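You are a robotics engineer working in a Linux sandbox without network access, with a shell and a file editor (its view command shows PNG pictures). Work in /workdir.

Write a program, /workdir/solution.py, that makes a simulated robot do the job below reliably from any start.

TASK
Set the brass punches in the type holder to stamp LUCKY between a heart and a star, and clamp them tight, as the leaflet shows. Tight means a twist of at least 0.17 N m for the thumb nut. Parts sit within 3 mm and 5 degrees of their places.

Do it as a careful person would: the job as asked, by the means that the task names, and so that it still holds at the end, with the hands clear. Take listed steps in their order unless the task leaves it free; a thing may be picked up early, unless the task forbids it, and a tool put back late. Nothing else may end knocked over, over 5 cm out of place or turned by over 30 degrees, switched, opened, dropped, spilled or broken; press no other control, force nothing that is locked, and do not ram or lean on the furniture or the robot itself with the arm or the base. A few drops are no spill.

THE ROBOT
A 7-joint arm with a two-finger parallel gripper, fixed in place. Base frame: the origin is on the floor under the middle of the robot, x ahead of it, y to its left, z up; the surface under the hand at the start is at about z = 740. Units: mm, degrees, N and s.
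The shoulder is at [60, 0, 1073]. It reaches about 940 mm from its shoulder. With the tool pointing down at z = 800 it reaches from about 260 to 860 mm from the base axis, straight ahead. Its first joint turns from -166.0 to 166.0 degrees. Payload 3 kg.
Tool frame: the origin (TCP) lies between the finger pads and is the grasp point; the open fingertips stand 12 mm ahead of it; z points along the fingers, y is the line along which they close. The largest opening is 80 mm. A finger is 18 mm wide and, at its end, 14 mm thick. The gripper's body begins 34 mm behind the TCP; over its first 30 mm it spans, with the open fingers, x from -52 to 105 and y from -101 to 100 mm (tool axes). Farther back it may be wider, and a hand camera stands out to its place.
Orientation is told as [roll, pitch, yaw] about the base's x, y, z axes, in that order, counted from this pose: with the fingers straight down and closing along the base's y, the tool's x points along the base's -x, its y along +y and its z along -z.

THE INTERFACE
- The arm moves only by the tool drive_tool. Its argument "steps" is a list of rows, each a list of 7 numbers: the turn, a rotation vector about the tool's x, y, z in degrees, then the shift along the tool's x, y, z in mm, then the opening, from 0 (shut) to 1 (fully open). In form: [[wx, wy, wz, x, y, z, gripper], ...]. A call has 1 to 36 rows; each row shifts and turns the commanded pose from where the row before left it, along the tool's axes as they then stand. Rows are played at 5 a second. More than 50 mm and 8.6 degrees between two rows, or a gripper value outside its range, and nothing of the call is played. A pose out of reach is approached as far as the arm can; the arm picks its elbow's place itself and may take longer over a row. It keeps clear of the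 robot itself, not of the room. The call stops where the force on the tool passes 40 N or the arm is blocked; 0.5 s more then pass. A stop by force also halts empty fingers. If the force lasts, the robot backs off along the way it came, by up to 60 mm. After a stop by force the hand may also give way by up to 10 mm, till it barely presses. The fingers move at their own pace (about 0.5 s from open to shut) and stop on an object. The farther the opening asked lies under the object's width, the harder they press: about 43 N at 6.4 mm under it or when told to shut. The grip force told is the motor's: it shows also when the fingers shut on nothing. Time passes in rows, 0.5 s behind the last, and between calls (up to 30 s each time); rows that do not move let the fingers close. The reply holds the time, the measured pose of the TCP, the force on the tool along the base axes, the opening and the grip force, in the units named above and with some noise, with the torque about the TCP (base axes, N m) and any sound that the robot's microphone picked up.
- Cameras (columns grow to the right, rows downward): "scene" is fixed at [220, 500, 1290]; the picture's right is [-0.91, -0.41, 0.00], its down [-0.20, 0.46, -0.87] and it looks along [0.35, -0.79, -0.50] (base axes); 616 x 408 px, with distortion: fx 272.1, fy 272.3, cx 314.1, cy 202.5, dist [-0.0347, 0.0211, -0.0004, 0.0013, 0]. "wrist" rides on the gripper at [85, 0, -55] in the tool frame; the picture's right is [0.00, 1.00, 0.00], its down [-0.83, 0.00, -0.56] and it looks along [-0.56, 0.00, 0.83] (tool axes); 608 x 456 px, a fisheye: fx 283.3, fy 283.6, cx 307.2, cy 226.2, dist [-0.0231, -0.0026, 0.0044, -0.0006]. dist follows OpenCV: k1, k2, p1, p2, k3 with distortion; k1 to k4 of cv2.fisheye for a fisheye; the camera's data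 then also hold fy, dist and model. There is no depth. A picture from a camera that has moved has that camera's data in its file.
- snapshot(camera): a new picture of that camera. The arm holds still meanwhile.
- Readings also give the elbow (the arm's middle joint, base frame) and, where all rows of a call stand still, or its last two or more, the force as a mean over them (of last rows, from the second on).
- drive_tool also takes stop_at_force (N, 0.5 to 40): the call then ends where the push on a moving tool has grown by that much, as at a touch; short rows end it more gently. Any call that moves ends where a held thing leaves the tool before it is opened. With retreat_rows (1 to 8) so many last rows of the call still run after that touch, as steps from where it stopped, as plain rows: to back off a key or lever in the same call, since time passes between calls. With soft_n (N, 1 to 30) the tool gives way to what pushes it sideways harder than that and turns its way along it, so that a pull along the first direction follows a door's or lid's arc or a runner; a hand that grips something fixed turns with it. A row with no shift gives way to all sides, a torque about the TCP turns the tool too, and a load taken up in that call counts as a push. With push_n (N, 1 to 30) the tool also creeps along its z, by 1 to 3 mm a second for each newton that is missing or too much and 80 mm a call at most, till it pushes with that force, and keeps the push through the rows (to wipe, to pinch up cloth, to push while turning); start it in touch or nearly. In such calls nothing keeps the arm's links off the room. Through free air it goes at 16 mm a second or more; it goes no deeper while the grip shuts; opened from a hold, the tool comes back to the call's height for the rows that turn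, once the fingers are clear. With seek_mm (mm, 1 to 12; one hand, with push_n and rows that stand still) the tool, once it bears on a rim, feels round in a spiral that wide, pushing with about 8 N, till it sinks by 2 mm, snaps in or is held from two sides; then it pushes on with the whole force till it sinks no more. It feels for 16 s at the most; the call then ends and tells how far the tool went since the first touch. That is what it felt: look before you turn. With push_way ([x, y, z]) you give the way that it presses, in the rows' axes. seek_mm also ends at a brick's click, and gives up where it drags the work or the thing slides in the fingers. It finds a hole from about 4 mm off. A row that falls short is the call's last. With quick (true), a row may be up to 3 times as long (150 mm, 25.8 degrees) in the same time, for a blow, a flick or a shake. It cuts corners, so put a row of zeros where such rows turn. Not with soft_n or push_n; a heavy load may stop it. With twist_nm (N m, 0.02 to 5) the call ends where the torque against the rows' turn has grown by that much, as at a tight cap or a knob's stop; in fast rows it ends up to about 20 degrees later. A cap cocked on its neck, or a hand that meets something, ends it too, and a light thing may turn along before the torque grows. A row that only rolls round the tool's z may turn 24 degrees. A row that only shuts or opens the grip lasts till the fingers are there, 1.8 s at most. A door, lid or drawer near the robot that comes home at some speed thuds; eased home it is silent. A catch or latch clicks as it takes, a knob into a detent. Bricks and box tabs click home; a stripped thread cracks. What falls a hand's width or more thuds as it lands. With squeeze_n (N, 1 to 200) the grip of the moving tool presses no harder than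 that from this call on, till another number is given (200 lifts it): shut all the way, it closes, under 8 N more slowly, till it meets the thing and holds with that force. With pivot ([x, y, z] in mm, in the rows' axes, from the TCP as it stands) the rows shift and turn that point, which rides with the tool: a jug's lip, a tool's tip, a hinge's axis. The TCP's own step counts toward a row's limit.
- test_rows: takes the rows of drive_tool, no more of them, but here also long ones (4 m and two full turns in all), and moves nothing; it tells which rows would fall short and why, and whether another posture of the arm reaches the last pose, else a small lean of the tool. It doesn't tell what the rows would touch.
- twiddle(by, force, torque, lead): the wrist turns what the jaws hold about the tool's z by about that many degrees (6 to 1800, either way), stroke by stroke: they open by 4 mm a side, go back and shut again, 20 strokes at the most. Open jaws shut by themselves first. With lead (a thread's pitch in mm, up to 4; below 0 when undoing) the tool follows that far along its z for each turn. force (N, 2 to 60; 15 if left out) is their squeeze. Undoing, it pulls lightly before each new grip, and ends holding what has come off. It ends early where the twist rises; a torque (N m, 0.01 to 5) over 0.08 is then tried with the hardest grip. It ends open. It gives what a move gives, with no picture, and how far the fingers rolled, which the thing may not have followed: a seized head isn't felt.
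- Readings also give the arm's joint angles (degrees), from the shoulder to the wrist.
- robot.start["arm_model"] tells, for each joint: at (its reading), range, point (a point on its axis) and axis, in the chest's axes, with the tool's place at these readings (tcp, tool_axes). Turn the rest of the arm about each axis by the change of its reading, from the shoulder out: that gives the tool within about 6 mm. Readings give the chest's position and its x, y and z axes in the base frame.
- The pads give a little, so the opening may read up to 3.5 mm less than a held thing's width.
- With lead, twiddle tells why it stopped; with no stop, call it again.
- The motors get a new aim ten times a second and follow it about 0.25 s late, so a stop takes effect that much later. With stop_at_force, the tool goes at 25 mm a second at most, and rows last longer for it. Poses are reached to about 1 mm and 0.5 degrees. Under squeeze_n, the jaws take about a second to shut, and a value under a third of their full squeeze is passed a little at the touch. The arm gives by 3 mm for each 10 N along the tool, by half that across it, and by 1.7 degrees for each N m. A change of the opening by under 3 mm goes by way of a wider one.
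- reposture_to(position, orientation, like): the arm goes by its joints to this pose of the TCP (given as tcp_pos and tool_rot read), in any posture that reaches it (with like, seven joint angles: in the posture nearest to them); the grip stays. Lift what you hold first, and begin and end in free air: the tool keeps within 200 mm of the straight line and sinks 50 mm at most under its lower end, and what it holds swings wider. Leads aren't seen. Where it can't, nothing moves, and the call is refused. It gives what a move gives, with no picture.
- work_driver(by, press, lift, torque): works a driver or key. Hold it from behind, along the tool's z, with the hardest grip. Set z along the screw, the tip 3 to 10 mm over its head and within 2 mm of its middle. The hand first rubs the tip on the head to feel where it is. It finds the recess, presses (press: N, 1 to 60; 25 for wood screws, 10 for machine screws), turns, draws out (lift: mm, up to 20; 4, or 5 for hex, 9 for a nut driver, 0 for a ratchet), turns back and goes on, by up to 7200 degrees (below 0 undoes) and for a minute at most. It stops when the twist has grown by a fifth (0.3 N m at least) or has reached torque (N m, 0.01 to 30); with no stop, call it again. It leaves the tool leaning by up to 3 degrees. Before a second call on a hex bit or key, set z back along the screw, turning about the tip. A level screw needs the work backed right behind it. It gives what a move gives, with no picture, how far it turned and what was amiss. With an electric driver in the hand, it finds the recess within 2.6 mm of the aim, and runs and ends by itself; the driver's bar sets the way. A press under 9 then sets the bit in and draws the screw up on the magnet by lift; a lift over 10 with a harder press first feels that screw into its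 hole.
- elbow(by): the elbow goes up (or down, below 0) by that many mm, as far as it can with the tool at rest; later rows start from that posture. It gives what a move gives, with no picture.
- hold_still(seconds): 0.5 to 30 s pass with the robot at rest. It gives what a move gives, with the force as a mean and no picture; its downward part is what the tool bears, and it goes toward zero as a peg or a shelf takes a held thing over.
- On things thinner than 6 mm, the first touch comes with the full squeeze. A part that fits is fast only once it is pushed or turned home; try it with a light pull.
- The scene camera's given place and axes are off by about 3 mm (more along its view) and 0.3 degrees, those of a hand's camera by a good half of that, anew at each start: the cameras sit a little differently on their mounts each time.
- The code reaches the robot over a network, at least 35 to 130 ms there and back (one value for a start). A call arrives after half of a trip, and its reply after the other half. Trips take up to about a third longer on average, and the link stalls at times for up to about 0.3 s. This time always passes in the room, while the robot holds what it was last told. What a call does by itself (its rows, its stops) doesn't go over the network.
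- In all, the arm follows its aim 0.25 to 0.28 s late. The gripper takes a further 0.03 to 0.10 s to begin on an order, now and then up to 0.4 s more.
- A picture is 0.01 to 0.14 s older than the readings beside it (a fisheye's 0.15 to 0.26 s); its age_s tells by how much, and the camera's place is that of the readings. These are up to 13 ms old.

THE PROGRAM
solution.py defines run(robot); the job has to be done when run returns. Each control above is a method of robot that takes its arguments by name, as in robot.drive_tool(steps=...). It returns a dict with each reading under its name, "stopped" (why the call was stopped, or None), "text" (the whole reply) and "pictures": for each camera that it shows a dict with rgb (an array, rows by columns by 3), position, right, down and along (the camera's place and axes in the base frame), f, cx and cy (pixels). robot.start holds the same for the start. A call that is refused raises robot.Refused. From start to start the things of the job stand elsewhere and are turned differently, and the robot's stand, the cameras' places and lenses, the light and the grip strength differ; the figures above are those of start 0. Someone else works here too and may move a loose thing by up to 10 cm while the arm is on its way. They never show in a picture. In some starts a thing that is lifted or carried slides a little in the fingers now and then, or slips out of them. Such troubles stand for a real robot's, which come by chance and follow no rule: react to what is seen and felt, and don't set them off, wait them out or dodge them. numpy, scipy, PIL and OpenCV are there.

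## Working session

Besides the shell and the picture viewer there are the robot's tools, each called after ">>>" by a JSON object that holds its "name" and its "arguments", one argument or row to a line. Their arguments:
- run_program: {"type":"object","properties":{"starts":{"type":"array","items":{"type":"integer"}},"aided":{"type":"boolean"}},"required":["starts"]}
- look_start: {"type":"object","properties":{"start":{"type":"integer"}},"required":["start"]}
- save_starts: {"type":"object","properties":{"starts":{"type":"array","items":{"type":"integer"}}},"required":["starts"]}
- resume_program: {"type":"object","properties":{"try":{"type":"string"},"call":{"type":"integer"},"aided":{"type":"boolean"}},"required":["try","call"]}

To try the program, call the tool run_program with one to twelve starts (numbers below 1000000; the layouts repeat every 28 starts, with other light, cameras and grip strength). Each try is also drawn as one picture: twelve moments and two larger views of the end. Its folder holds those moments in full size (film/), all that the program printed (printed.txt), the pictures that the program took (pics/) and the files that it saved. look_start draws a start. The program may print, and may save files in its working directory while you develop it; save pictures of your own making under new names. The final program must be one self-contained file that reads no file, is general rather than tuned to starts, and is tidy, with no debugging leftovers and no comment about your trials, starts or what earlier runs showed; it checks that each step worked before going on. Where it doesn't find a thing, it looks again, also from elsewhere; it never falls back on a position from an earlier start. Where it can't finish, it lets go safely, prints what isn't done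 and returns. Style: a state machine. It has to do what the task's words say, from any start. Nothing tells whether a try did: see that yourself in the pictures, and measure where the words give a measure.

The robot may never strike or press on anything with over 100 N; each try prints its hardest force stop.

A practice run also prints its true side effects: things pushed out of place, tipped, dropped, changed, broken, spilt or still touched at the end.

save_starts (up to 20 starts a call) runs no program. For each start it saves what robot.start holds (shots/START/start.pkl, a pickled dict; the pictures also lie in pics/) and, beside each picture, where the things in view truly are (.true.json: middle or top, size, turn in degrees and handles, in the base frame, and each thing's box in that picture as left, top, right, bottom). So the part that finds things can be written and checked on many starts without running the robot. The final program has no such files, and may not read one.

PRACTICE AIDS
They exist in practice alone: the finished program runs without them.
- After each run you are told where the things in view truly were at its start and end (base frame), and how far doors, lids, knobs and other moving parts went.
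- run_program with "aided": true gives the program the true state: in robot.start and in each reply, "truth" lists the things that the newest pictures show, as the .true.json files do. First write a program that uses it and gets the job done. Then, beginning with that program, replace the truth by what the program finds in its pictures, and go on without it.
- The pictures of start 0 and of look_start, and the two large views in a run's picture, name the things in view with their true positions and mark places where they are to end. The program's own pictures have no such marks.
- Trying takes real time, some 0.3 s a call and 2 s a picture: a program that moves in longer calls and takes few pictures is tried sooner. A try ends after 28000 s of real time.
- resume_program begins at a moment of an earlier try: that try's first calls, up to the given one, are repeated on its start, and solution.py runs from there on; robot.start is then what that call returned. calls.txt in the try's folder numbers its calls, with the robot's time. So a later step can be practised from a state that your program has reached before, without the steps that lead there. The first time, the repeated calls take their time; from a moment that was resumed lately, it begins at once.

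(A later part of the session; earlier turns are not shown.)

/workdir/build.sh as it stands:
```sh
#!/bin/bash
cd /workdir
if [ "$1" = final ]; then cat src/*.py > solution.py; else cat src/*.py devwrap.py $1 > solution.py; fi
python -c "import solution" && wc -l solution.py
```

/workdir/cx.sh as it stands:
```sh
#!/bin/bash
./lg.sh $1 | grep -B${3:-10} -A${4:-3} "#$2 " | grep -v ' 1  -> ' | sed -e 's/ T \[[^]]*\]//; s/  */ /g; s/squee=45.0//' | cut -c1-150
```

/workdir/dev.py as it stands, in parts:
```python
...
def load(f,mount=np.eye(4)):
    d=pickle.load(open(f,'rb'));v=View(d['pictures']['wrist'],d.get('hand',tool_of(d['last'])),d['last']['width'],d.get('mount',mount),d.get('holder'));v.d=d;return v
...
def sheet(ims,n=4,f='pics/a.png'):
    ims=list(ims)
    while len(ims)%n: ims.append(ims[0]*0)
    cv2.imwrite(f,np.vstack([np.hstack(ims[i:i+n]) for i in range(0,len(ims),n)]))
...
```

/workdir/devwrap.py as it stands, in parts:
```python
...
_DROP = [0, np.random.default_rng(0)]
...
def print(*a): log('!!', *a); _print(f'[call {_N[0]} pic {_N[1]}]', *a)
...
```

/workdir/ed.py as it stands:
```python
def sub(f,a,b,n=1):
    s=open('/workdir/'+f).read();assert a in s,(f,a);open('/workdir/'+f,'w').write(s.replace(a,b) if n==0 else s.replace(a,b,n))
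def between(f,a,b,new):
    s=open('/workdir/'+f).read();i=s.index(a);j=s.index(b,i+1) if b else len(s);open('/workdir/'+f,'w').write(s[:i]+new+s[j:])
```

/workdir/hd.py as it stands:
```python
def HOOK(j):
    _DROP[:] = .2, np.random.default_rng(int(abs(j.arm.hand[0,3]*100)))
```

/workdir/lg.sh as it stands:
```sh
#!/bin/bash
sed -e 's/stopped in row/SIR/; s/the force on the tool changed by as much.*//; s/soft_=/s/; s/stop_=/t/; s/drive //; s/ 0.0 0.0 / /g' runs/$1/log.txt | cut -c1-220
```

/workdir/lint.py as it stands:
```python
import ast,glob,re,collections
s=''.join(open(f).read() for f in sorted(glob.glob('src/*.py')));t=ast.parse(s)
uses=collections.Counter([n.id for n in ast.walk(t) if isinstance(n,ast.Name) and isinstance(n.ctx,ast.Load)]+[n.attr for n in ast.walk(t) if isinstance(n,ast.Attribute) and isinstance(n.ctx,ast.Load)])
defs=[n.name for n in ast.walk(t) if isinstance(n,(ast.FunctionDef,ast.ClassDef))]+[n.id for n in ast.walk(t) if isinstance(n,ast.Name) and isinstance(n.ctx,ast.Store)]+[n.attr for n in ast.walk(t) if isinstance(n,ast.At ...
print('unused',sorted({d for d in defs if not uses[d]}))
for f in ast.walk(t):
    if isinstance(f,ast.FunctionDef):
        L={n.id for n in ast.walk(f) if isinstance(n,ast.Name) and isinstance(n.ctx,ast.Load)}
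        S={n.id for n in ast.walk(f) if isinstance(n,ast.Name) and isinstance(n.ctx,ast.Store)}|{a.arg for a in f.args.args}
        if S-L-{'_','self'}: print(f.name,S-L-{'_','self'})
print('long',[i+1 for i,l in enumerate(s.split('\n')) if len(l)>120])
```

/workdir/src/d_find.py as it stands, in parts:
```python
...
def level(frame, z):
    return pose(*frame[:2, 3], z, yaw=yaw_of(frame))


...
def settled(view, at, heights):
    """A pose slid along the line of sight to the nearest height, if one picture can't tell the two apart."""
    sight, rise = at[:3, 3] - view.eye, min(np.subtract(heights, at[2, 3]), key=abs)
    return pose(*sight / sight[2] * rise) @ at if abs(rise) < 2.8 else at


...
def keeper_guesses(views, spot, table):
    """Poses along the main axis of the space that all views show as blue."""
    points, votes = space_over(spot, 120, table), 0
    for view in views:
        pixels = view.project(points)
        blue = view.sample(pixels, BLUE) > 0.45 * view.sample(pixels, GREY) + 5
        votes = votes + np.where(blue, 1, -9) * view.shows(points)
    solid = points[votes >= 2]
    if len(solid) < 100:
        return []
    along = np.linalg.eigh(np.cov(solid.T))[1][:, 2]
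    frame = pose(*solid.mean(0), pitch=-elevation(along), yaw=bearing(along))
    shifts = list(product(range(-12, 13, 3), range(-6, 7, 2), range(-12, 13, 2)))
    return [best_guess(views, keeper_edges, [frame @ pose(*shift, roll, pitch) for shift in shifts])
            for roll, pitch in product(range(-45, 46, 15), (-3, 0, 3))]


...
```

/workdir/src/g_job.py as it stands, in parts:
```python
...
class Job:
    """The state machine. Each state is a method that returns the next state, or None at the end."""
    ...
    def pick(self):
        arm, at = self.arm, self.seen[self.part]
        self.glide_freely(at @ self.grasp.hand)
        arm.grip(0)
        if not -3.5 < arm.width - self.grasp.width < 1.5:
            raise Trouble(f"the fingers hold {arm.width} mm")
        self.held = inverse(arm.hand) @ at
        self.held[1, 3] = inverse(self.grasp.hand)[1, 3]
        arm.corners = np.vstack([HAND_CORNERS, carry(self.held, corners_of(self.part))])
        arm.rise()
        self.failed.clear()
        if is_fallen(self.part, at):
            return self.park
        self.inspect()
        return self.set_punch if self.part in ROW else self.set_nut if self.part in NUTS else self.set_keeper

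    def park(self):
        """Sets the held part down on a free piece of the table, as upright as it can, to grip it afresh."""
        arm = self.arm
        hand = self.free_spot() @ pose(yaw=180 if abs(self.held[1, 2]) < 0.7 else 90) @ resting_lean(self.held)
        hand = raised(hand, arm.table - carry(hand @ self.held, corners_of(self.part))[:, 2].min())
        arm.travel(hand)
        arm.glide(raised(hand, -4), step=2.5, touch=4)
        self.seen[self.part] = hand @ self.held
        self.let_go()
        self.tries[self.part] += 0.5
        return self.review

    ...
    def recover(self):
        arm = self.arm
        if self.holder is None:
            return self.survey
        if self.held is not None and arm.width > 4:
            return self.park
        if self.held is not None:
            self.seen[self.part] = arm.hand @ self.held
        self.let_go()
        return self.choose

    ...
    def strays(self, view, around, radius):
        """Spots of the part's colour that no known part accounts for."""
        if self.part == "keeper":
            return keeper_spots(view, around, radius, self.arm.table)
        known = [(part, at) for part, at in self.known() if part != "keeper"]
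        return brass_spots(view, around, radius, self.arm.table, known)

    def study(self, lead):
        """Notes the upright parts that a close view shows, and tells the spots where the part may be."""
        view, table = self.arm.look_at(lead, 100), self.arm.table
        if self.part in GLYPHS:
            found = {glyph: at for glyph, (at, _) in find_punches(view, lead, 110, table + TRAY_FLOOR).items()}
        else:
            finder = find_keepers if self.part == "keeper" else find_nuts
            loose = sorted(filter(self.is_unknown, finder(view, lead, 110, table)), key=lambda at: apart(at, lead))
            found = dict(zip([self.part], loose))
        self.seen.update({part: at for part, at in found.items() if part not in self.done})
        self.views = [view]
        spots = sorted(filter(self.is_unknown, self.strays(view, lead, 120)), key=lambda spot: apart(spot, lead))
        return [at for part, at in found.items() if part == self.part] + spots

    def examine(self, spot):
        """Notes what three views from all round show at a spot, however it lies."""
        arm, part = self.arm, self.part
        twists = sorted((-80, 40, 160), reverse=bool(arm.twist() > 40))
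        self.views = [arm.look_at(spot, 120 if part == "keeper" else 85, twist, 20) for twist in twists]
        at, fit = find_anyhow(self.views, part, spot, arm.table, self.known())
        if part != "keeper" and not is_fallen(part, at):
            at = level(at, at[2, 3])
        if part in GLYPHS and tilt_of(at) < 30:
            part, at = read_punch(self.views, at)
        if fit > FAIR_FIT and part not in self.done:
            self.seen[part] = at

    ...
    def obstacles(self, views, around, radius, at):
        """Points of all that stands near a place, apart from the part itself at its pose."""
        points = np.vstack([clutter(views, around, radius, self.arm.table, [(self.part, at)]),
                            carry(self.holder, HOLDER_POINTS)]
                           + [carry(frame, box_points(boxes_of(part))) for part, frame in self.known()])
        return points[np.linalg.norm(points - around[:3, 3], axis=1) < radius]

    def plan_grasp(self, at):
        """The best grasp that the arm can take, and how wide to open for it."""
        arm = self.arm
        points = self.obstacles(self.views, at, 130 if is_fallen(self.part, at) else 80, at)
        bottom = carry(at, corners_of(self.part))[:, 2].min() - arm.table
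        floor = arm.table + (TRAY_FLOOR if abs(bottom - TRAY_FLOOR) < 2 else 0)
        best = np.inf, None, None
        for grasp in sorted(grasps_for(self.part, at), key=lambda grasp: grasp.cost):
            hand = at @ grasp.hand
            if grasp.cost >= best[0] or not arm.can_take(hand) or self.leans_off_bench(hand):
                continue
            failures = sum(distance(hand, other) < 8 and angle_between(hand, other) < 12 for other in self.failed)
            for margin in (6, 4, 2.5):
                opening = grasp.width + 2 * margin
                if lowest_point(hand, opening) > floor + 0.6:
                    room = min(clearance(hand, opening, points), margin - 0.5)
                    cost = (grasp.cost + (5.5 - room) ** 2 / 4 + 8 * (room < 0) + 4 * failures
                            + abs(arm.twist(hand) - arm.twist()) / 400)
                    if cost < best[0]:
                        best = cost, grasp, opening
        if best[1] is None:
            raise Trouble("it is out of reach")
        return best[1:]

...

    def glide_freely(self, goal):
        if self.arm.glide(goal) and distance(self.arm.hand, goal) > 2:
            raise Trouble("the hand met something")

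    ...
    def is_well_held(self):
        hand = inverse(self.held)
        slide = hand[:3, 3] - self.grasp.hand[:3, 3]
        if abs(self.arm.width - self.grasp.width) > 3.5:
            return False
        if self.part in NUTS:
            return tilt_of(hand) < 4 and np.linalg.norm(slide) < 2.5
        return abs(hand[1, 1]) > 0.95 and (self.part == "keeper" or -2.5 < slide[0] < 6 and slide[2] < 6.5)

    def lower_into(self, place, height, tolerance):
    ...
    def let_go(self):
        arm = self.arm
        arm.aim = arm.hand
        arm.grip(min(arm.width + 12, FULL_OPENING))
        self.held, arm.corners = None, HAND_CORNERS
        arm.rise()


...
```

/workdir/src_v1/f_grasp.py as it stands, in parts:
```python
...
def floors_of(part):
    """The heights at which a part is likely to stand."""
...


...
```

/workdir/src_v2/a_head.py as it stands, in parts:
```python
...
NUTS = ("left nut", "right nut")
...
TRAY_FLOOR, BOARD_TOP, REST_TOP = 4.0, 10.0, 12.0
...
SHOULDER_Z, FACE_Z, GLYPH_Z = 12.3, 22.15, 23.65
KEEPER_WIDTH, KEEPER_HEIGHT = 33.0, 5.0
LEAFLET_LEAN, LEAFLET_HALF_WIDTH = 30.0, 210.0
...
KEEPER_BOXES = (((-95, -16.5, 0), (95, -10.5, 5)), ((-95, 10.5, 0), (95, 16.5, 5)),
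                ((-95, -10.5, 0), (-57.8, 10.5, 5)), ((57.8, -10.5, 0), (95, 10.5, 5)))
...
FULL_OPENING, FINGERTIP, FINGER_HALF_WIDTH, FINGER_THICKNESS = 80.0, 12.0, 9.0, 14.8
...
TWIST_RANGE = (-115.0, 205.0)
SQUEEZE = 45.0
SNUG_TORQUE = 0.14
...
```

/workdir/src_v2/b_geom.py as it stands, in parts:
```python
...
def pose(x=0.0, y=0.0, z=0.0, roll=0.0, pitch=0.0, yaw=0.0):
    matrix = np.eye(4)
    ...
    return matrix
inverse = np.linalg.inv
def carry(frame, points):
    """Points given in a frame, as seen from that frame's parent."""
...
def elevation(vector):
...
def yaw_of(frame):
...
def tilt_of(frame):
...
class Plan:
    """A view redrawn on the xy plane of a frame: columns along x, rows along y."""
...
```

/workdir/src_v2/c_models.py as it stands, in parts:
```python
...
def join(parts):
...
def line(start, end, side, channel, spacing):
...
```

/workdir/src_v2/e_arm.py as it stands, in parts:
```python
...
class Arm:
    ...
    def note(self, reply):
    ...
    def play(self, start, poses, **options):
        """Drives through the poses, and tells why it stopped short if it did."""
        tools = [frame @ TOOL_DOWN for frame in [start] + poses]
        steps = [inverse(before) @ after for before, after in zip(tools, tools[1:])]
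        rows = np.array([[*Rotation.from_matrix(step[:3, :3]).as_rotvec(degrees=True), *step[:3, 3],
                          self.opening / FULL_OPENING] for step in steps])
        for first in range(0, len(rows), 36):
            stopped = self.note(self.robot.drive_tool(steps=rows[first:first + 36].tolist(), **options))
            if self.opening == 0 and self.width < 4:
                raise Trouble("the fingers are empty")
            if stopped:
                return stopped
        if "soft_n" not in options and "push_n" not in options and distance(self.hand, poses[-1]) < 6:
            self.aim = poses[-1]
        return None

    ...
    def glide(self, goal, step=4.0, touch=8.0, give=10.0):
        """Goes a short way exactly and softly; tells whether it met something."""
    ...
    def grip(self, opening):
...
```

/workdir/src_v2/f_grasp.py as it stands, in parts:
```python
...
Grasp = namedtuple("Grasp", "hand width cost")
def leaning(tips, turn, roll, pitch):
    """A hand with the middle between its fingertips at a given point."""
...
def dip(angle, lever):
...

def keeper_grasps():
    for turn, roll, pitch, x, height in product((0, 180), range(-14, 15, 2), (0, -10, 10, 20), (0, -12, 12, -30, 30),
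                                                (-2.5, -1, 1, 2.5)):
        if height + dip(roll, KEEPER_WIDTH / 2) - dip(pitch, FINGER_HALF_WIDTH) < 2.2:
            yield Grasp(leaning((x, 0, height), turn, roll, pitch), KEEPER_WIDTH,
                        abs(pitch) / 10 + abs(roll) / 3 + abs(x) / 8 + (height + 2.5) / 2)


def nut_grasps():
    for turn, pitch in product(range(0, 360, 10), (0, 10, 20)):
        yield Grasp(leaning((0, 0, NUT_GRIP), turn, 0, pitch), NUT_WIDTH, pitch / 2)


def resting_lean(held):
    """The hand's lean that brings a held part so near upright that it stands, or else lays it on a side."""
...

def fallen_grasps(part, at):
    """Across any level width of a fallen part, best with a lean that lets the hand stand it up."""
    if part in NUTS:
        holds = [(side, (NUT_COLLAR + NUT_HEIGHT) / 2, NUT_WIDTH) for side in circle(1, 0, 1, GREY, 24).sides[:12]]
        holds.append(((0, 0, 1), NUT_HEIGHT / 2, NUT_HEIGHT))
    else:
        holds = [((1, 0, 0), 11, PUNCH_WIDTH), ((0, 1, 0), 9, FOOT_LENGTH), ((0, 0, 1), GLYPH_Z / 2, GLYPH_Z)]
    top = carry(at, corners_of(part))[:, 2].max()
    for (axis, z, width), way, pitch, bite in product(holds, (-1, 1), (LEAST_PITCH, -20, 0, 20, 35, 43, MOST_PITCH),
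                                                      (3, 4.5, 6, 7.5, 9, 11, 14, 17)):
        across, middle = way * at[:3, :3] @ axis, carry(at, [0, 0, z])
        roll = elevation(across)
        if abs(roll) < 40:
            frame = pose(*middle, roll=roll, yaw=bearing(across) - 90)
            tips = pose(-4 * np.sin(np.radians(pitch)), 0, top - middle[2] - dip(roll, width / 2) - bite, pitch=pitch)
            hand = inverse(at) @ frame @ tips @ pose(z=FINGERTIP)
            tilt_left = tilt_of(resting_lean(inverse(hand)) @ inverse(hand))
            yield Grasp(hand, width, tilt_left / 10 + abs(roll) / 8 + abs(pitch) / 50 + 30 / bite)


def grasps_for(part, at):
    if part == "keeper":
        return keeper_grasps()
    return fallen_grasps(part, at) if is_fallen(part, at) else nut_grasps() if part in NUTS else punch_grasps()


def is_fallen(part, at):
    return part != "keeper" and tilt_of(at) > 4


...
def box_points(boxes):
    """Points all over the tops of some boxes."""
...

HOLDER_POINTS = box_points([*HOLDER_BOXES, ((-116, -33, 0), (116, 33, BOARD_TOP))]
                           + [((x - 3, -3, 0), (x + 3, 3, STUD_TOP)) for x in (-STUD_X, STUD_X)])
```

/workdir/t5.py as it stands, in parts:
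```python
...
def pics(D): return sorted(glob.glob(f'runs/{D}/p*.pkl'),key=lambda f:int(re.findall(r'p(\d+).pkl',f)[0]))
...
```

View /workdir/pics/a.png

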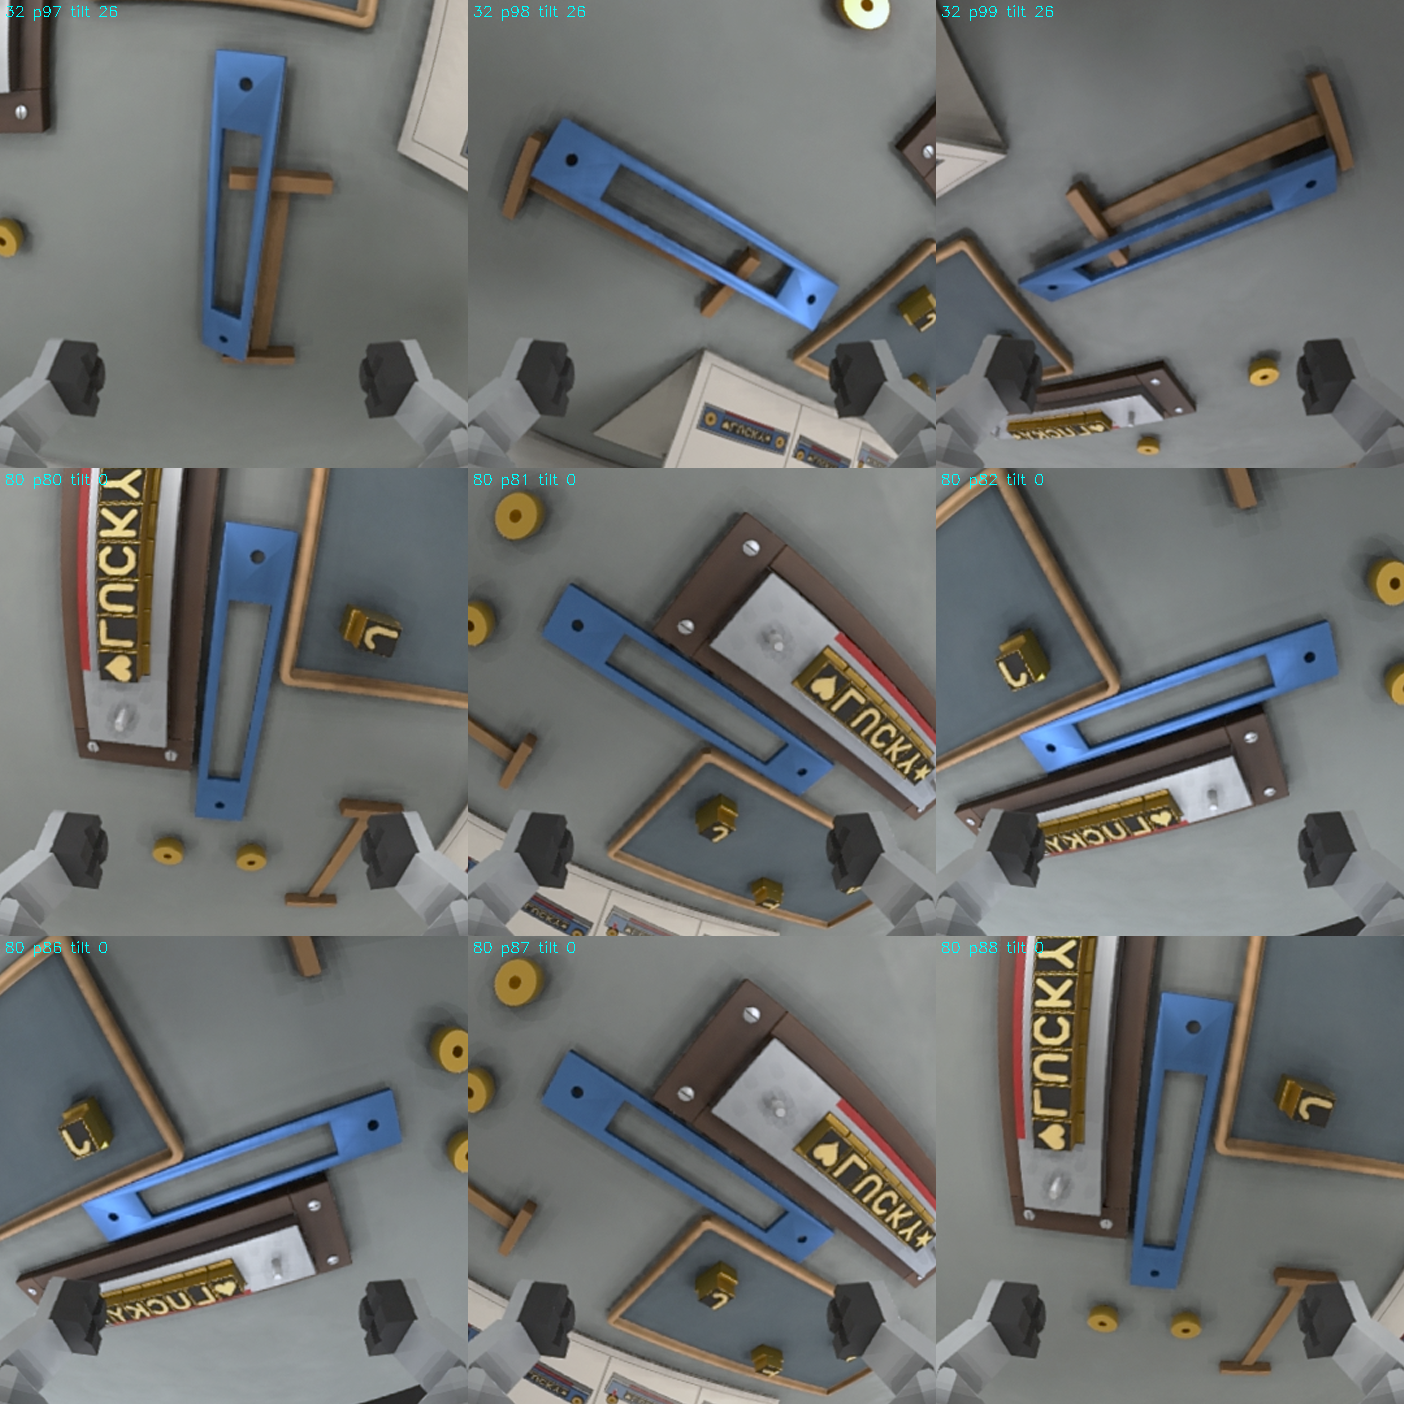

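```bash
cd /workdir && ./cx.sh 027_start80 523 8 60 | grep -v -e 'pic p1[45]' | head -36; python - <<'E'
exec(open('t5.py').read().split("if __name__")[0])
prev=None
for f in pics('027_start80'):
    t=[(t['centre'][2],t['tilt']) for t in pickle.load(open(f,'rb'))['truth'] if t['name']=='type holder']
    if t and t!=prev: print(f,t);prev=t
E
./lg.sh 027_start36 | grep -A900 "right nut, set_nut: the f" | grep -e examine -e plan_gr -e '!!' -e DROPPED | sed -e 's/  */ /g; s/([0-9.]*s)//' | cut -c1-110 | head -70
```

```text
 #519 pic p139 true [77.1 57.3 1.8 -0.1] tilt 0
 measure (0.2s): [76.1 57.6 0.0 0.5 0.1 -0.4] fits 0.79 0.98
 #520 839.0 12 s10.0 t8.0 -> [87.7 57.9 26.0 -0.3 -0.1 179.7] F [-0.2 -0.8 0.3] w 38.0 0.1 
 measure (0.2s): [76.2 57.4 -0.0 0.5 0.1 -0.4] fits 0.81 0.97
== pick keeper
 #523 841.3 4 s10.0 t8.0 -> [88.8 57.5 22.3 -0.3 0.0 179.6] F [0.4 0.6 0. ] w 38.0 0.0 SIR 4: 
!! keeper, pick: the hand met something
== finish keeper
 #524 842.8 4  -> [88.9 60.1 22.9 -0.8 0.0 179.6] F [ 0.5 5.1 -0.6] w 49.1 0.0 
 #525 844.4 5 -> [88.3 57.6 71.8 -0.4 0.0 179.6] F [ 0.3 -0.6 0.3] w 49.7 0.1 
 #526 847.4 12 -> [0.9 -10.2 89.1 0.1 -0.3 94.9] F [-0.5 -0.1 0.9] w 79.8 0.0 
 #529 849.2 2 -> [-46.5 -10.0 80.3 -0.0 -0.2 100.3] F [-0.2 0.5 -0.2] w 79.8 0.0 
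 sits (0.1s): True [-49.7 -1.2 8.0 0.3] fit 0.93
 sits (0.0s): True [-33.2 -1.1 8.0 0.2] fit 0.96
 sits (0.0s): True [-16.5 -1.5 8.0 -1.2] fit 0.94
 #532 851.4 2 -> [0.4 -9.5 79.5 0.2 -0.2 95.4] F [-0.6 0.6 0.1] w 79.8 0.0 
 #535 855.5 13 -> [9.2 1.3 78.9 -0.2 0.1 -174.5] F [-0.6 -0.4 0.1] w 79.8 0.0 
 #538 862.0 25 -> [-10.6 0.0 79.8 0.3 0.2 5.0] F [ 0.3 0.1 -0.3] w 79.8 0.0 
 sits (0.4s): False [-2.9 0.9 8.0 -0.0] fit 0.30
 #541 865.9 12 -> [16.5 -9.2 79.4 0.1 0.1 93.5] F [ 0.1 -0.8 0. ] w 79.8 0.1 
 #544 870.1 13 -> [25.7 1.3 79.2 0.0 -0.1 -176.5] F [-0.8 -0.1 0.1] w 79.8 0.0 
 #547 876.6 25 -> [5.1 -0.1 80.4 0.3 0.0 3.2] F [-0.1 0.5 0.1] w 79.8 0.1 
 sits (0.4s): False [18.6 -2.1 8.0 -0.8] fit 0.40
 #550 880.5 12 -> [30.6 -9.9 80.3 0.1 -0.2 92.2] F [-0.8 0.4 0.2] w 79.8 0.0 
 #553 884.6 13 -> [40.6 0.6 79.7 0.0 0.2 -178.2] F [ 0.7 -0.4 0.1] w 79.8 0.0 
 #556 891.2 25 -> [20.6 -0.3 79.6 0.0 0.3 1.9] F [-0.5 -0.2 -0.6] w 79.8 0.1 
 sits (0.4s): False [32.5 1.6 8.0 -0.0] fit 0.09
 #559 895.2 12 -> [47.3 -8.9 80.3 -0.0 -0.1 90.1] F [ 0. 0. -0.7] w 79.8 0.0 
 sits (0.2s): True [47.4 -0.8 8.0 0.1] fit 0.96
 #562 898.1 7 -> [30.8 44.4 270.3 0.0 -0.1 90.0] F [ 0.7 -0.4 -1. ] w 79.8 0.1 
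!! Not done: C, U, L, keeper, left nut, right nut
runs/027_start80/p1.pkl [(756.0, 0)]
runs/027_start80/p99.pkl [(760.0, 10)]
runs/027_start80/p123.pkl [(760.0, 9)]
!! right nut, set_nut: the fingers are empty
 examine : [122.3 5.3 10.5 -4.5 2.9 0.0] tilt 5 fit 0.84 True
 plan_grasp : [122.9 6.7 27.5 -5.1 0.0 -14.8] w 23.0 cost 4.0 open 35.0
 DROPPED
!! right nut, pick: the fingers are empty
 examine : [122.4 4.1 10.3 0.8 4.7 60.0] tilt 5 fit 0.84 True
 plan_grasp : [123.1 5.2 27.3 4.4 0.0 165.0] w 23.0 cost 3.9 open 35.0
 DROPPED
!! right nut, park: the fingers are empty
 examine : [79.3 -65.9 14.7 -179.4 -2.5 -150.0] tilt 177 fit 0.85 True
 plan_grasp : [77.0 -69.9 16.1 0.8 -32.0 59.6] w 23.0 cost 13.6 open 35.0
 examine : [0.0 -98.2 11.8 164.3 89.0 165.0] tilt 91 fit 0.85 True
 plan_grasp : [13.7 -98.1 19.4 -0.3 -32.0 -179.2] w 23.0 cost 3.7 open 35.0
 examine : [3.5 -106.1 0.5 4.0 -2.7 -165.0] tilt 5 fit 0.86 True
 plan_grasp : [3.8 -105.3 13.3 -0.4 0.0 -104.9] w 23.0 cost 2.2 open 35.0
 DROPPED
!! right nut, park: the fingers are empty
 examine : [-4.2 -87.1 0.4 4.9 -3.0 -165.0] tilt 6 fit 0.86 True
 plan_grasp : [-4.0 -86.2 13.4 -0.1 0.0 -104.9] w 23.0 cost 2.2 open 35.0
 examine : [0.0 -106.6 0.2 -3.9 -3.0 -45.0] tilt 5 fit 0.86 True
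 plan_grasp : [0.1 -105.8 13.0 -0.7 0.0 -90.1] w 23.0 cost 2.2 open 35.0
 examine : [1.3 -107.0 0.2 2.5 3.4 105.0] tilt 4 fit 0.86 True
 plan_grasp : [1.6 -106.4 12.9 -0.5 0.0 -105.1] w 23.0 cost 2.2 open 35.0
 DROPPED
!! right nut, park: the fingers are empty
 examine : [0.2 -98.8 0.4 2.6 -4.0 -135.0] tilt 5 fit 0.84 True
 plan_grasp : [0.4 -98.0 13.2 -0.2 0.0 75.1] w 23.0 cost 2.2 open 35.0
 examine : [-2.0 -105.8 0.2 0.1 4.8 75.0] tilt 5 fit 0.83 True
 plan_grasp : [-1.7 -105.0 13.1 -0.1 0.0 -105.0] w 23.0 cost 2.2 open 35.0
 examine : [0.6 -106.2 0.3 -3.7 3.4 30.0] tilt 5 fit 0.85 True
 plan_grasp : [0.8 -105.4 13.2 0.2 0.0 -104.9] w 23.0 cost 2.2 open 35.0
 examine : [1.2 -106.6 0.1 3.3 -2.9 -150.0] tilt 4 fit 0.86 True
 plan_grasp : [1.3 -105.9 12.9 0.3 0.0 -104.9] w 23.0 cost 2.2 open 35.0
 examine : [0.8 -105.9 0.2 3.6 -3.3 -135.0] tilt 5 fit 0.88 True
 plan_grasp : [0.8 -105.1 13.1 0.3 0.0 -89.9] w 23.0 cost 2.2 open 35.0
 DROPPED
!! right nut, park: the fingers are empty
 examine : [-4.4 -91.7 0.2 1.9 -4.2 -120.0] tilt 5 fit 0.87 True
 plan_grasp : [-4.3 -90.9 13.0 0.4 0.0 90.1] w 23.0 cost 2.2 open 35.0
 examine : [-1.7 -106.2 0.2 4.4 -2.1 -165.0] tilt 5 fit 0.85 True
 plan_grasp : [-1.6 -105.4 13.1 0.4 0.0 -104.9] w 23.0 cost 2.2 open 35.0
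 DROPPED
!! right nut, park: the fingers are empty
 examine : [-7.3 -82.7 0.3 -2.0 4.1 52.9] tilt 5 fit 0.85 True
 plan_grasp : [-7.1 -82.0 13.1 -0.3 0.0 -97.0] w 23.0 cost 2.2 open 35.0
 examine : [-0.2 -105.6 0.4 3.6 -2.3 -165.0] tilt 4 fit 0.86 True
 plan_grasp : [0.0 -104.9 13.1 -0.2 0.0 -104.9] w 23.0 cost 2.2 open 35.0
 examine : [1.4 -105.6 0.3 3.5 -2.4 -150.0] tilt 4 fit 0.88 True
 plan_grasp : [1.5 -104.9 13.0 -0.3 0.0 -89.9] w 23.0 cost 2.2 open 35.0
 DROPPED
!! right nut, park: the fingers are empty
 examine : [-6.4 -83.5 0.3 -4.6 -2.0 -30.0] tilt 5 fit 0.87 True
 plan_grasp : [-6.3 -82.6 13.1 -0.6 0.0 -90.1] w 23.0 cost 2.2 open 35.0
!! Not done: right nut
```

```bash
cd /workdir && ./cx.sh 027_start80 382 0 5; grep -h "examine" runs/02[4-7]*/log.txt runs/017*/log.txt | grep True | awk '{print $(NF-3)}' | sort -n | uniq -c | tr '\n' ';' | sed 's/  */ /g'; python - <<'E'
from ed import *
f='src/f_grasp.py';g='src/g_job.py'
between(f,'def keeper_grasps():','def nut_grasps','''def keeper_grasps(at):
    """Across the plate, best near its middle; where it leans or is hemmed in, by an end or by one rail."""
    leans = [(leaning((0, 0, height), turn, roll, pitch), abs(pitch) / 10 + abs(roll) / 3 + (height + 2.5) / 2)
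             for turn, roll, pitch, height in product((0, 180), range(-14, 15, 2), (0, -10, 10, 20), (-2.5, -1, 1, 2.5))
             if height + dip(roll, KEEPER_WIDTH / 2) - dip(pitch, FINGER_HALF_WIDTH) < 2.6]
    holds = [(x, 0, KEEPER_WIDTH) for x in (0, -12, 12, -30, 30, -55, 55, -80, 80)]
    holds += [(x, side * (KEEPER_WIDTH - KEEPER_RAIL) / 2, KEEPER_RAIL) for x in range(-40, 41, 20) for side in (-1, 1)]
    for x, y, breadth in holds:
        section = carry(at, list(product([x], (y - breadth / 2, y + breadth / 2), (0, KEEPER_HEIGHT))))
        under = pose(*section[:, :2].mean(0), section[:, 2].min(), yaw=yaw_of(at))
        _, width, rise = np.ptp(carry(inverse(under), section), axis=0)
        for lean, cost in leans:
            yield Grasp(inverse(at) @ under @ lean, width, cost + abs(x) / 8 + abs(y) / 2 + 0.8 * rise)


''')
sub(f,'''        return keeper_grasps()
''','''        return keeper_grasps(at)
''')
sub(f,'''def fallen_grasps(part, at):''','''def parking_lean(part, held):
    """The hand's turn and lean, in the holder's frame, for setting a held part down on the table."""
    if part == "keeper":
        roll = np.clip(np.degrees(np.arcsin(held[1, 2])), -20, 20)
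        return pose(roll=roll, yaw=180) @ pose(pitch=elevation(held[:3, 0] * held[0, 0]))
    return pose(yaw=180 if abs(held[1, 2]) < 0.7 else 90) @ resting_lean(held)


def fallen_grasps(part, at):''')
sub(f,'tilt_of(at) > 4','tilt_of(at) > (12 if part in NUTS else 7)')
sub(g,'pose(yaw=180 if abs(self.held[1, 2]) < 0.7 else 90) @ resting_lean(self.held)','parking_lean(self.part, self.held)')
sub('src/a_head.py','KEEPER_WIDTH, KEEPER_HEIGHT = 33.0, 5.0','KEEPER_WIDTH, KEEPER_HEIGHT, KEEPER_RAIL = 33.0, 5.0, 6.0')
sub('src/a_head.py','SQUEEZE = 45.0','SQUEEZE, EMPTY_WIDTH = 45.0, 2.0')
sub('src/e_arm.py','self.width < 4','self.width < EMPTY_WIDTH')
sub(g,'arm.width > 4','arm.width > EMPTY_WIDTH',0)
sub(g,'''        points = self.obstacles(self.views, at, 130 if is_fallen(self.part, at) else 80, at)
''','''        points = self.obstacles(self.views, at, 130 if self.part == "keeper" or is_fallen(self.part, at) else 80, at)
        if self.part == "keeper":
            points = np.vstack([points, carry(at, box_points(KEEPER_BOXES))])
''')
sub(g,'''        return abs(hand[1, 1]) > 0.95 and (self.part == "keeper" or -2.5 < slide[0] < 6 and slide[2] < 6.5)
''','''        if self.part == "keeper":
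            return abs(hand[1, 1]) > 0.95 and abs(hand[0, 3]) < 45 and self.grasp.width > KEEPER_WIDTH - 3
        return abs(hand[1, 1]) > 0.95 and -2.5 < slide[0] < 6 and slide[2] < 6.5
''')
sub(g,'''        arm.grip(min(arm.width + 12, FULL_OPENING))
''','''        arm.grip(arm.opening or min(arm.width + 12, FULL_OPENING))
''')
sub(g,'''        if part != "keeper" and not is_fallen(part, at):
            at = level(at, at[2, 3])
''','''        if tilt_of(at) < 1.5 or part != "keeper" and not is_fallen(part, at):
            at = level(at, at[2, 3])
''')
E
./build.sh; python lint.py
```

```text
 #382 581.6 4 s10.0 t8.0 -> [64.4 57.4 22.8 0.8 0.1 -0.4] F [-0.5 -0.5 0.4] w 37.4 0.0 SIR 4: 
!! keeper, pick: the hand met something
== recover keeper
 #383 583.2 4  -> [64.3 59.4 23.2 1.1 0.1 -0.2] F [ 0. 4.1 -0.9] w 48.9 0.0 
 #384 584.7 5 -> [64.3 56.9 71.8 0.8 0.1 -0.4] F [-0.1 0.3 0.6] w 49.6 0.1 
== locate keeper
 27 0; 53 1; 13 2; 1 3; 8 4; 12 5; 1 6; 13 28; 1 34; 1 53; 2 54; 1 66; 1 71; 8 89; 15 90; 3 91; 1 93; 1 101; 1 106; 4 109; 3 110; 1 128; 1 130; 2 177; 1 178; 5 179; 1 180;1647 solution.py
unused ['_', '__init__']
holder_edges {'_eye'}
long []
```

```bash
cd /workdir && sed -i 's/range(-45, 46, 15), (-3, 0, 3)/range(-60, 61, 15), (-3, 0, 3)/' src/d_find.py && cat > mkres.py <<'E'
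import pickle,sys,numpy as np
d=pickle.load(open(f'runs/{sys.argv[1]}/p{sys.argv[2]}.pkl','rb'))
A=lambda m:f'np.array({np.round(m,6).tolist()})'
from importlib import import_module
S=("star","Y","K","C","U","L","heart","keeper","left nut","right nut")
open('hr.py','w').write(f'''def HOOK(j):
    a=j.arm
    j.holder=a.holder={A(d['holder'])};a.mount={A(d['mount'])};a.leaflet={A(d['leaflet'])};a.table=j.holder[2,3]
    a.bias={A(d['hand'][:3,3]-d['last']['tcp_pos'])};a.note(a.reading)
    j.done={[s for s in S if s in d['done']]}
    j.seen={{{','.join(f'{k!r}:{A(v)}' for k,v in d['seen'].items())}}}
    def choose():
        if {sys.argv[3]!r} in j.done: return j.finish
        return Job.choose(j)
    j.survey=j.choose=choose
''')
E
python mkres.py 027_start32 96 keeper && ./build.sh hr.py
```

```text
1657 solution.py
```

>>> {"name": "resume_program", "arguments": {
  "try": "027_start32",
  "call": 381,
  "aided": true
}}

```text
start 32: the program ran to its end; ended at 822 s after 121 calls; force stops 0; side effects: none; picture: runs/028_start32/film.png
truly, at the start (base frame, mm): star punch middle [388.0, 723.0, 756.0], turned 47.0 degrees; letter y punch middle [458.0, 630.0, 756.0], turned 138.0 degrees; letter k punch middle [310.0, 699.0, 756.0], turned -45.0 degrees; letter c punch middle [509.0, 605.0, 756.0], turned -81.0 degrees; letter u punch middle [418.0, 591.0, 756.0], turned 45.0 degrees; letter l punch middle [350.0, 739.0, 756.0], turned 135.0 degrees; heart punch middle [395.0, 642.0, 756.0], turned 128.0 degrees; keeper plate middle [638.0, 472.0, 754.0], turned -41.0 degrees; thumb nut middle [349.0, 404.0, 747.0], turned -48.0 degrees; thumb nut middle [509.0, 365.0, 747.0], turned 135.0 degrees; letter v punch middle [346.0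, 663.0, 756.0], turned 135.0 degrees; type holder middle [375.0, 502.0, 756.0], turned -45.0 degrees; type tray middle [402.0, 647.0, 745.0], turned -45.0 degrees; letter t punch middle [422.0, 666.0, 756.0], turned 45.0 degrees
truly, at the end (base frame, mm): star punch middle [340.0, 537.0, 760.0], turned -45.0 degrees; letter y punch middle [352.0, 526.0, 760.0], turned -45.0 degrees; letter k punch middle [363.0, 514.0, 760.0], turned -45.0 degrees; letter c punch middle [374.0, 503.0, 760.0], turned -45.0 degrees; letter u punch middle [386.0, 492.0, 760.0], turned -45.0 degrees; letter l punch middle [397.0, 480.0, 760.0], turned -45.0 degrees; heart punch middle [409.0, 468.0, 760.0], turned -45.0 degrees; keeper plate middle [375.0, 502.0, 762.0], turned 135.0 degrees; thumb nut middle [349.0, 404.0, 747.0], turned -48.0 degrees; thumb nut middle [509.0, 365.0, 747.0], turned 135.0 degrees; letter j punch middle [454.0, 555.0, 756.0], turned -50.0 degrees; type holder middle [375.0, 503.0, 756.0], turned -45.0 degrees; letter t punch middle [422.0, 666.0, 756.0], turned 45.0 degrees; type tray middle [402.0, 647.0, 745.0], turned -45.0 degrees; letter v punch middle [346.0, 663.0, 756.0], turned 135.0 degrees; keeper rest middle [637.0, 472.0, 746.0], turned -40.0 degrees
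[call 12 pic 4] keeper, approach: it doesn't lie as it seemed to
[call 33 pic 10] keeper, pick: the fingers are empty
[call 83 pic 24] keeper, approach: it doesn't lie as it seemed to
[call 121 pic 34] Not done: left nut, right nut
clock 822.0
```

```bash
cd /workdir && ./lg.sh 028_start32 | grep -e examine -e plan_gr -e '!!' -e 'measure' -e SIR -e inspect -e == -e sits| sed -e 's/ T \[[^]]*\]//; s/  */ /g' | cut -c1-130 | head -40; python mkres.py 027_start80 79 keeper && ./build.sh hr.py
```

```text
== locate keeper
== approach keeper
 plan_grasp (0.7s): [119.2 138.6 17.9 2.5] w 33.0 cost 13.4 open 45.0
!! keeper, approach: it doesn't lie as it seemed to
== recover keeper
== locate keeper
 examine (12.1s): [174.2 141.4 7.6 -28.1 0.0 -177.6] tilt 28 fit 0.87 True
== approach keeper
 plan_grasp (0.5s): [173.7 152.1 27.1 -177.6] w 7.647497874812871 cost 15.0 open 19.64749787481287
 measure (0.2s): [173.9 141.3 7.7 -28.1 0.0 -177.6] fits 0.83 0.78
 measure (0.2s): [173.9 141.3 7.7 -28.1 0.0 -177.6] fits 0.82 0.80
== pick keeper
!! keeper, pick: the fingers are empty
== recover keeper
== locate keeper
 examine (12.9s): [174.6 122.2 7.0 -24.7 0.0 -175.1] tilt 25 fit 0.86 True
== approach keeper
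 plan_grasp (0.5s): [173.7 133.4 20.9 -0.0 0.0 4.9] w 7.539596929022196 cost 12.4 open 12.539596929022196
 measure (0.2s): [174.6 122.3 6.9 -24.7 -0.0 -175.1] fits 0.83 0.75
 measure (0.2s): [174.7 122.3 6.8 -24.7 0.0 -175.1] fits 0.80 0.71
== pick keeper
 inspect (0.2s): hand in part [-0.2 -15.1 14.6 -5.4 -2.2 -179.9] fits 0.25 0.65
== set_keeper keeper
== park keeper
 #63 714.6 25 s10.0 t4 -> [-1.3 -154.6 13.3 -5.2 -2.3 -179.7] F [0.9 0.2 1.4] w 5.1 29.5 SIR 25: 
== review keeper
 sits (0.1s): True [48.1 0.6 8.0 -1.3] fit 0.98
== locate keeper
 examine (12.5s): [-1.0 -139.7 0.3 1.7 0.0 -179.6] tilt 2 fit 0.81 True
== approach keeper
 plan_grasp (0.2s): [-1.0 -139.7 12.8 -179.6] w 33.131784150063766 cost 6.5 open 45.131784150063766
!! keeper, approach: it doesn't lie as it seemed to
== recover keeper
== locate keeper
 examine (13.6s): [-64.8 -165.2 0.1 1.7 0.1 179.9] tilt 2 fit 0.81 True
== approach keeper
 plan_grasp (0.2s): [-64.8 -165.1 12.6 179.9] w 33.133101888854014 cost 6.5 open 45.133101888854014
 measure (0.2s): [-64.9 -165.2 -0.0 1.7 0.1 180.0] fits 0.84 0.97
 measure (0.2s): [-65.0 -165.1 -0.0 1.7 0.1 180.0] fits 0.86 0.98
== pick keeper
1657 solution.py
```

>>> {"name": "resume_program", "arguments": {
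  "try": "027_start80",
  "call": 316,
  "aided": true
}}

```text
start 80: the program ran to its end; ended at 678 s after 119 calls; force stops 1, the hardest at 40 N; side effects: none; picture: runs/029_start80/film.png
truly, at the start (base frame, mm): star punch middle [689.0, -352.0, 756.0], turned 180.0 degrees; letter y punch middle [627.0, -441.0, 756.0], turned 149.0 degrees; letter k punch middle [677.0, -290.0, 756.0], turned -134.0 degrees; letter c punch middle [575.0, -476.0, 756.0], turned 136.0 degrees; letter u punch middle [571.0, -400.0, 756.0], turned -44.0 degrees; letter l punch middle [717.0, -329.0, 756.0], turned 46.0 degrees; heart punch middle [606.0, -363.0, 756.0], turned -130.0 degrees; keeper plate middle [427.0, -608.0, 754.0], turned -139.0 degrees; thumb nut middle [333.0, -504.0, 747.0], turned -111.0 degrees; thumb nut middle [379.0, -549.0, 747.0], turned -19.0 degrees; type holder middle [467.0, -339.0, 756.0], turned -135.0 degrees; letter j punch middle [535.0, -436.0, 756.0], turned -139.0 degrees; keeper rest middle [427.0, -608.0, 746.0], turned -139.0 degrees; type tray middle [626.0, -383.0, 745.0], turned -134.0 degrees; letter v punch middle [642.0, -327.0, 756.0], turned 46.0 degrees; letter t punch middle [646.0, -402.0, 756.0], turned -44.0 degrees
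truly, at the end (base frame, mm): star punch middle [502.0, -305.0, 760.0], turned -135.0 degrees; letter y punch middle [490.0, -316.0, 760.0], turned -135.0 degrees; letter k punch middle [479.0, -327.0, 760.0], turned -135.0 degrees; letter c punch middle [468.0, -339.0, 760.0], turned -135.0 degrees; letter u punch middle [456.0, -350.0, 760.0], turned -135.0 degrees; letter l punch middle [445.0, -362.0, 760.0], turned -135.0 degrees; heart punch middle [433.0, -373.0, 760.0], turned -135.0 degrees; keeper plate middle [467.0, -339.0, 762.0], turned -135.0 degrees; thumb nut middle [333.0, -504.0, 747.0], turned -111.0 degrees; thumb nut middle [379.0, -549.0, 747.0], turned -19.0 degrees; letter j punch middle [535.0, -436.0, 756.0], turned -139.0 degrees; type holder middle [467.0, -339.0, 756.0], turned -135.0 degrees; type tray middle [626.0, -383.0, 745.0], turned -134.0 degrees; letter t punch middle [646.0, -402.0, 756.0], turned -44.0 degrees; letter v punch middle [642.0, -327.0, 756.0], turned 46.0 degrees; keeper rest middle [427.0, -608.0, 746.0], turned -139.0 degrees
[call 6 pic 2] keeper, approach: it is out of reach
[call 26 pic 8] keeper, pick: the hand met something
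[call 47 pic 14] keeper, pick: the hand met something
[call 119 pic 33] Not done: left nut, right nut
clock 678.4
```

```bash
cd /workdir && ./lg.sh 029_start80 | grep -e examine -e plan_gr -e '!!' -e 'measure' -e SIR -e inspect -e == -e sits| sed -e 's/ T \[[^]]*\]//; s/  */ /g' | cut -c1-130 | head -30
```

```text
== locate keeper
== approach keeper
!! keeper, approach: it is out of reach
== recover keeper
== locate keeper
 examine (11.5s): [77.0 57.5 -0.1 0.9 0.0 -0.4] tilt 1 fit 0.80 True
== approach keeper
 plan_grasp (1.1s): [132.0 57.1 12.9 179.6] w 33.0 cost 12.6 open 45.0
 measure (0.2s): [76.5 57.4 0.0 -0.4] fits 0.80 0.80
 measure (0.2s): [75.7 57.5 0.0 -0.4] fits 0.78 0.92
== pick keeper
 #26 514.1 4 s10.0 t8.0 -> [132.0 56.5 22.1 0.0 0.5 179.7] F [ 0.1 -0.4 -0.7] w 44.8 0.0 SIR 3: the force on the tool passed its l
!! keeper, pick: the hand met something
== recover keeper
== locate keeper
 examine (12.7s): [76.8 57.6 0.0 0.9 0.1 -0.4] tilt 1 fit 0.80 True
== approach keeper
 plan_grasp (0.9s): [131.8 57.2 13.0 -0.4] w 32.999999999999886 cost 12.6 open 44.999999999999886
 measure (0.2s): [76.6 57.6 0.0 -0.4] fits 0.82 0.99
 measure (0.2s): [76.4 57.4 0.0 -0.4] fits 0.84 0.97
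== pick keeper
 #47 553.4 4 s10.0 t8.0 -> [131.3 56.7 22.1 -0.0 0.1 -0.7] F [-0.6 0.3 0.7] w 45.1 0.1 SIR 4: 
!! keeper, pick: the hand met something
== recover keeper
== locate keeper
 examine (11.7s): [77.0 57.6 0.0 0.5 0.1 -0.4] tilt 1 fit 0.79 True
== approach keeper
 plan_grasp (1.6s): [77.1 71.1 13.0 179.6] w 6.0 cost 12.5 open 14.0
 measure (0.2s): [76.3 57.5 0.0 -0.4] fits 0.81 0.96
 measure (0.3s): [76.4 57.3 0.0 -0.3] fits 0.83 0.97
```

```bash
cd /workdir && python - <<'E'
exec(open('t5.py').read().split("if __name__")[0])
ims=[]
for n in (81,82,80):
    v=load(f'runs/027_start80/p{n}.pkl');v.solids=[]
    P=Plan(v,v.d['holder']@pose(100,0,10),50,50,.2);im=np.clip(255*(P.rgb/255)**.6,0,255).astype(np.uint8)[...,::-1].copy()
    for t in range(-50,51,10):
        k=int((t+50)*5);cv2.line(im,(k,0),(k,500),(0,255,0),1);cv2.line(im,(0,k),(500,k),(0,255,0),1);cv2.putText(im,str(100+t),(k+2,12),0,.4,(0,0,255));cv2.putText(im,str(t),(2,k-2),0,.4,(0,0,255))
    ims.append(im)
sheet(ims,3)
E
```

```text
(no output)
```

View /workdir/pics/a.png

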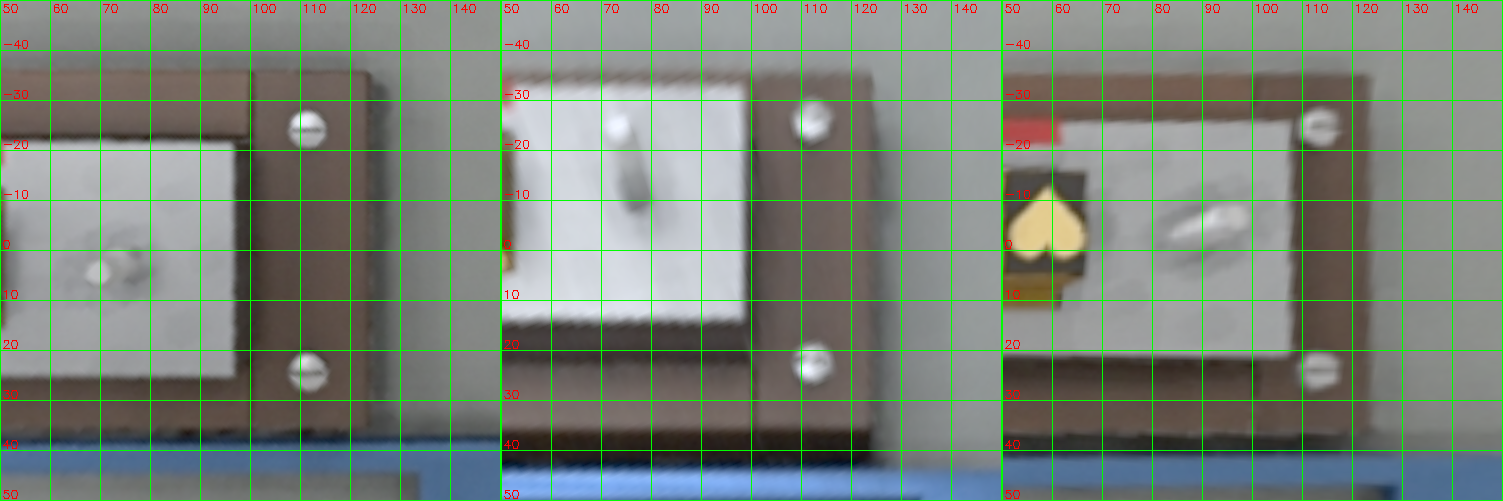

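```bash
cd /workdir && python - <<'E'
from ed import *
f='src/f_grasp.py';g='src/g_job.py'
sub(f,'((-116, -33, 0), (116, 33, BOARD_TOP))','((-124.5, -36.5, 0), (124.5, 36.5, BOARD_TOP))')
sub(g,'''        self.seen.update({part: at for part, at in found.items() if part not in self.done})
''','''        self.seen.update({part: settled(view, at, np.add(floors_of(part), table))
                          for part, at in found.items() if part not in self.done})
''')
sub(g,'''        self.glide_freely(at @ self.grasp.hand)
''','''        self.glide_freely(at @ self.grasp.hand, step=2.5)
''')
sub(g,'''    def glide_freely(self, goal):
        if self.arm.glide(goal) and''','''    def glide_freely(self, goal, step=4.0):
        if self.arm.glide(goal, step) and''')
E
cat > hk.py <<'E'
STEPS=('keeper','left nut')
def HOOK(j):
    _DROP[:] = .5, np.random.default_rng(int(abs(j.arm.hand[0,3]*100)))
    def choose():
        out=Job.choose(j);_DROP[0]=.5 if j.tries[j.part]<5 else 0
        return out
    j.choose=choose
E
./build.sh hk.py
```

```text
1655 solution.py
```

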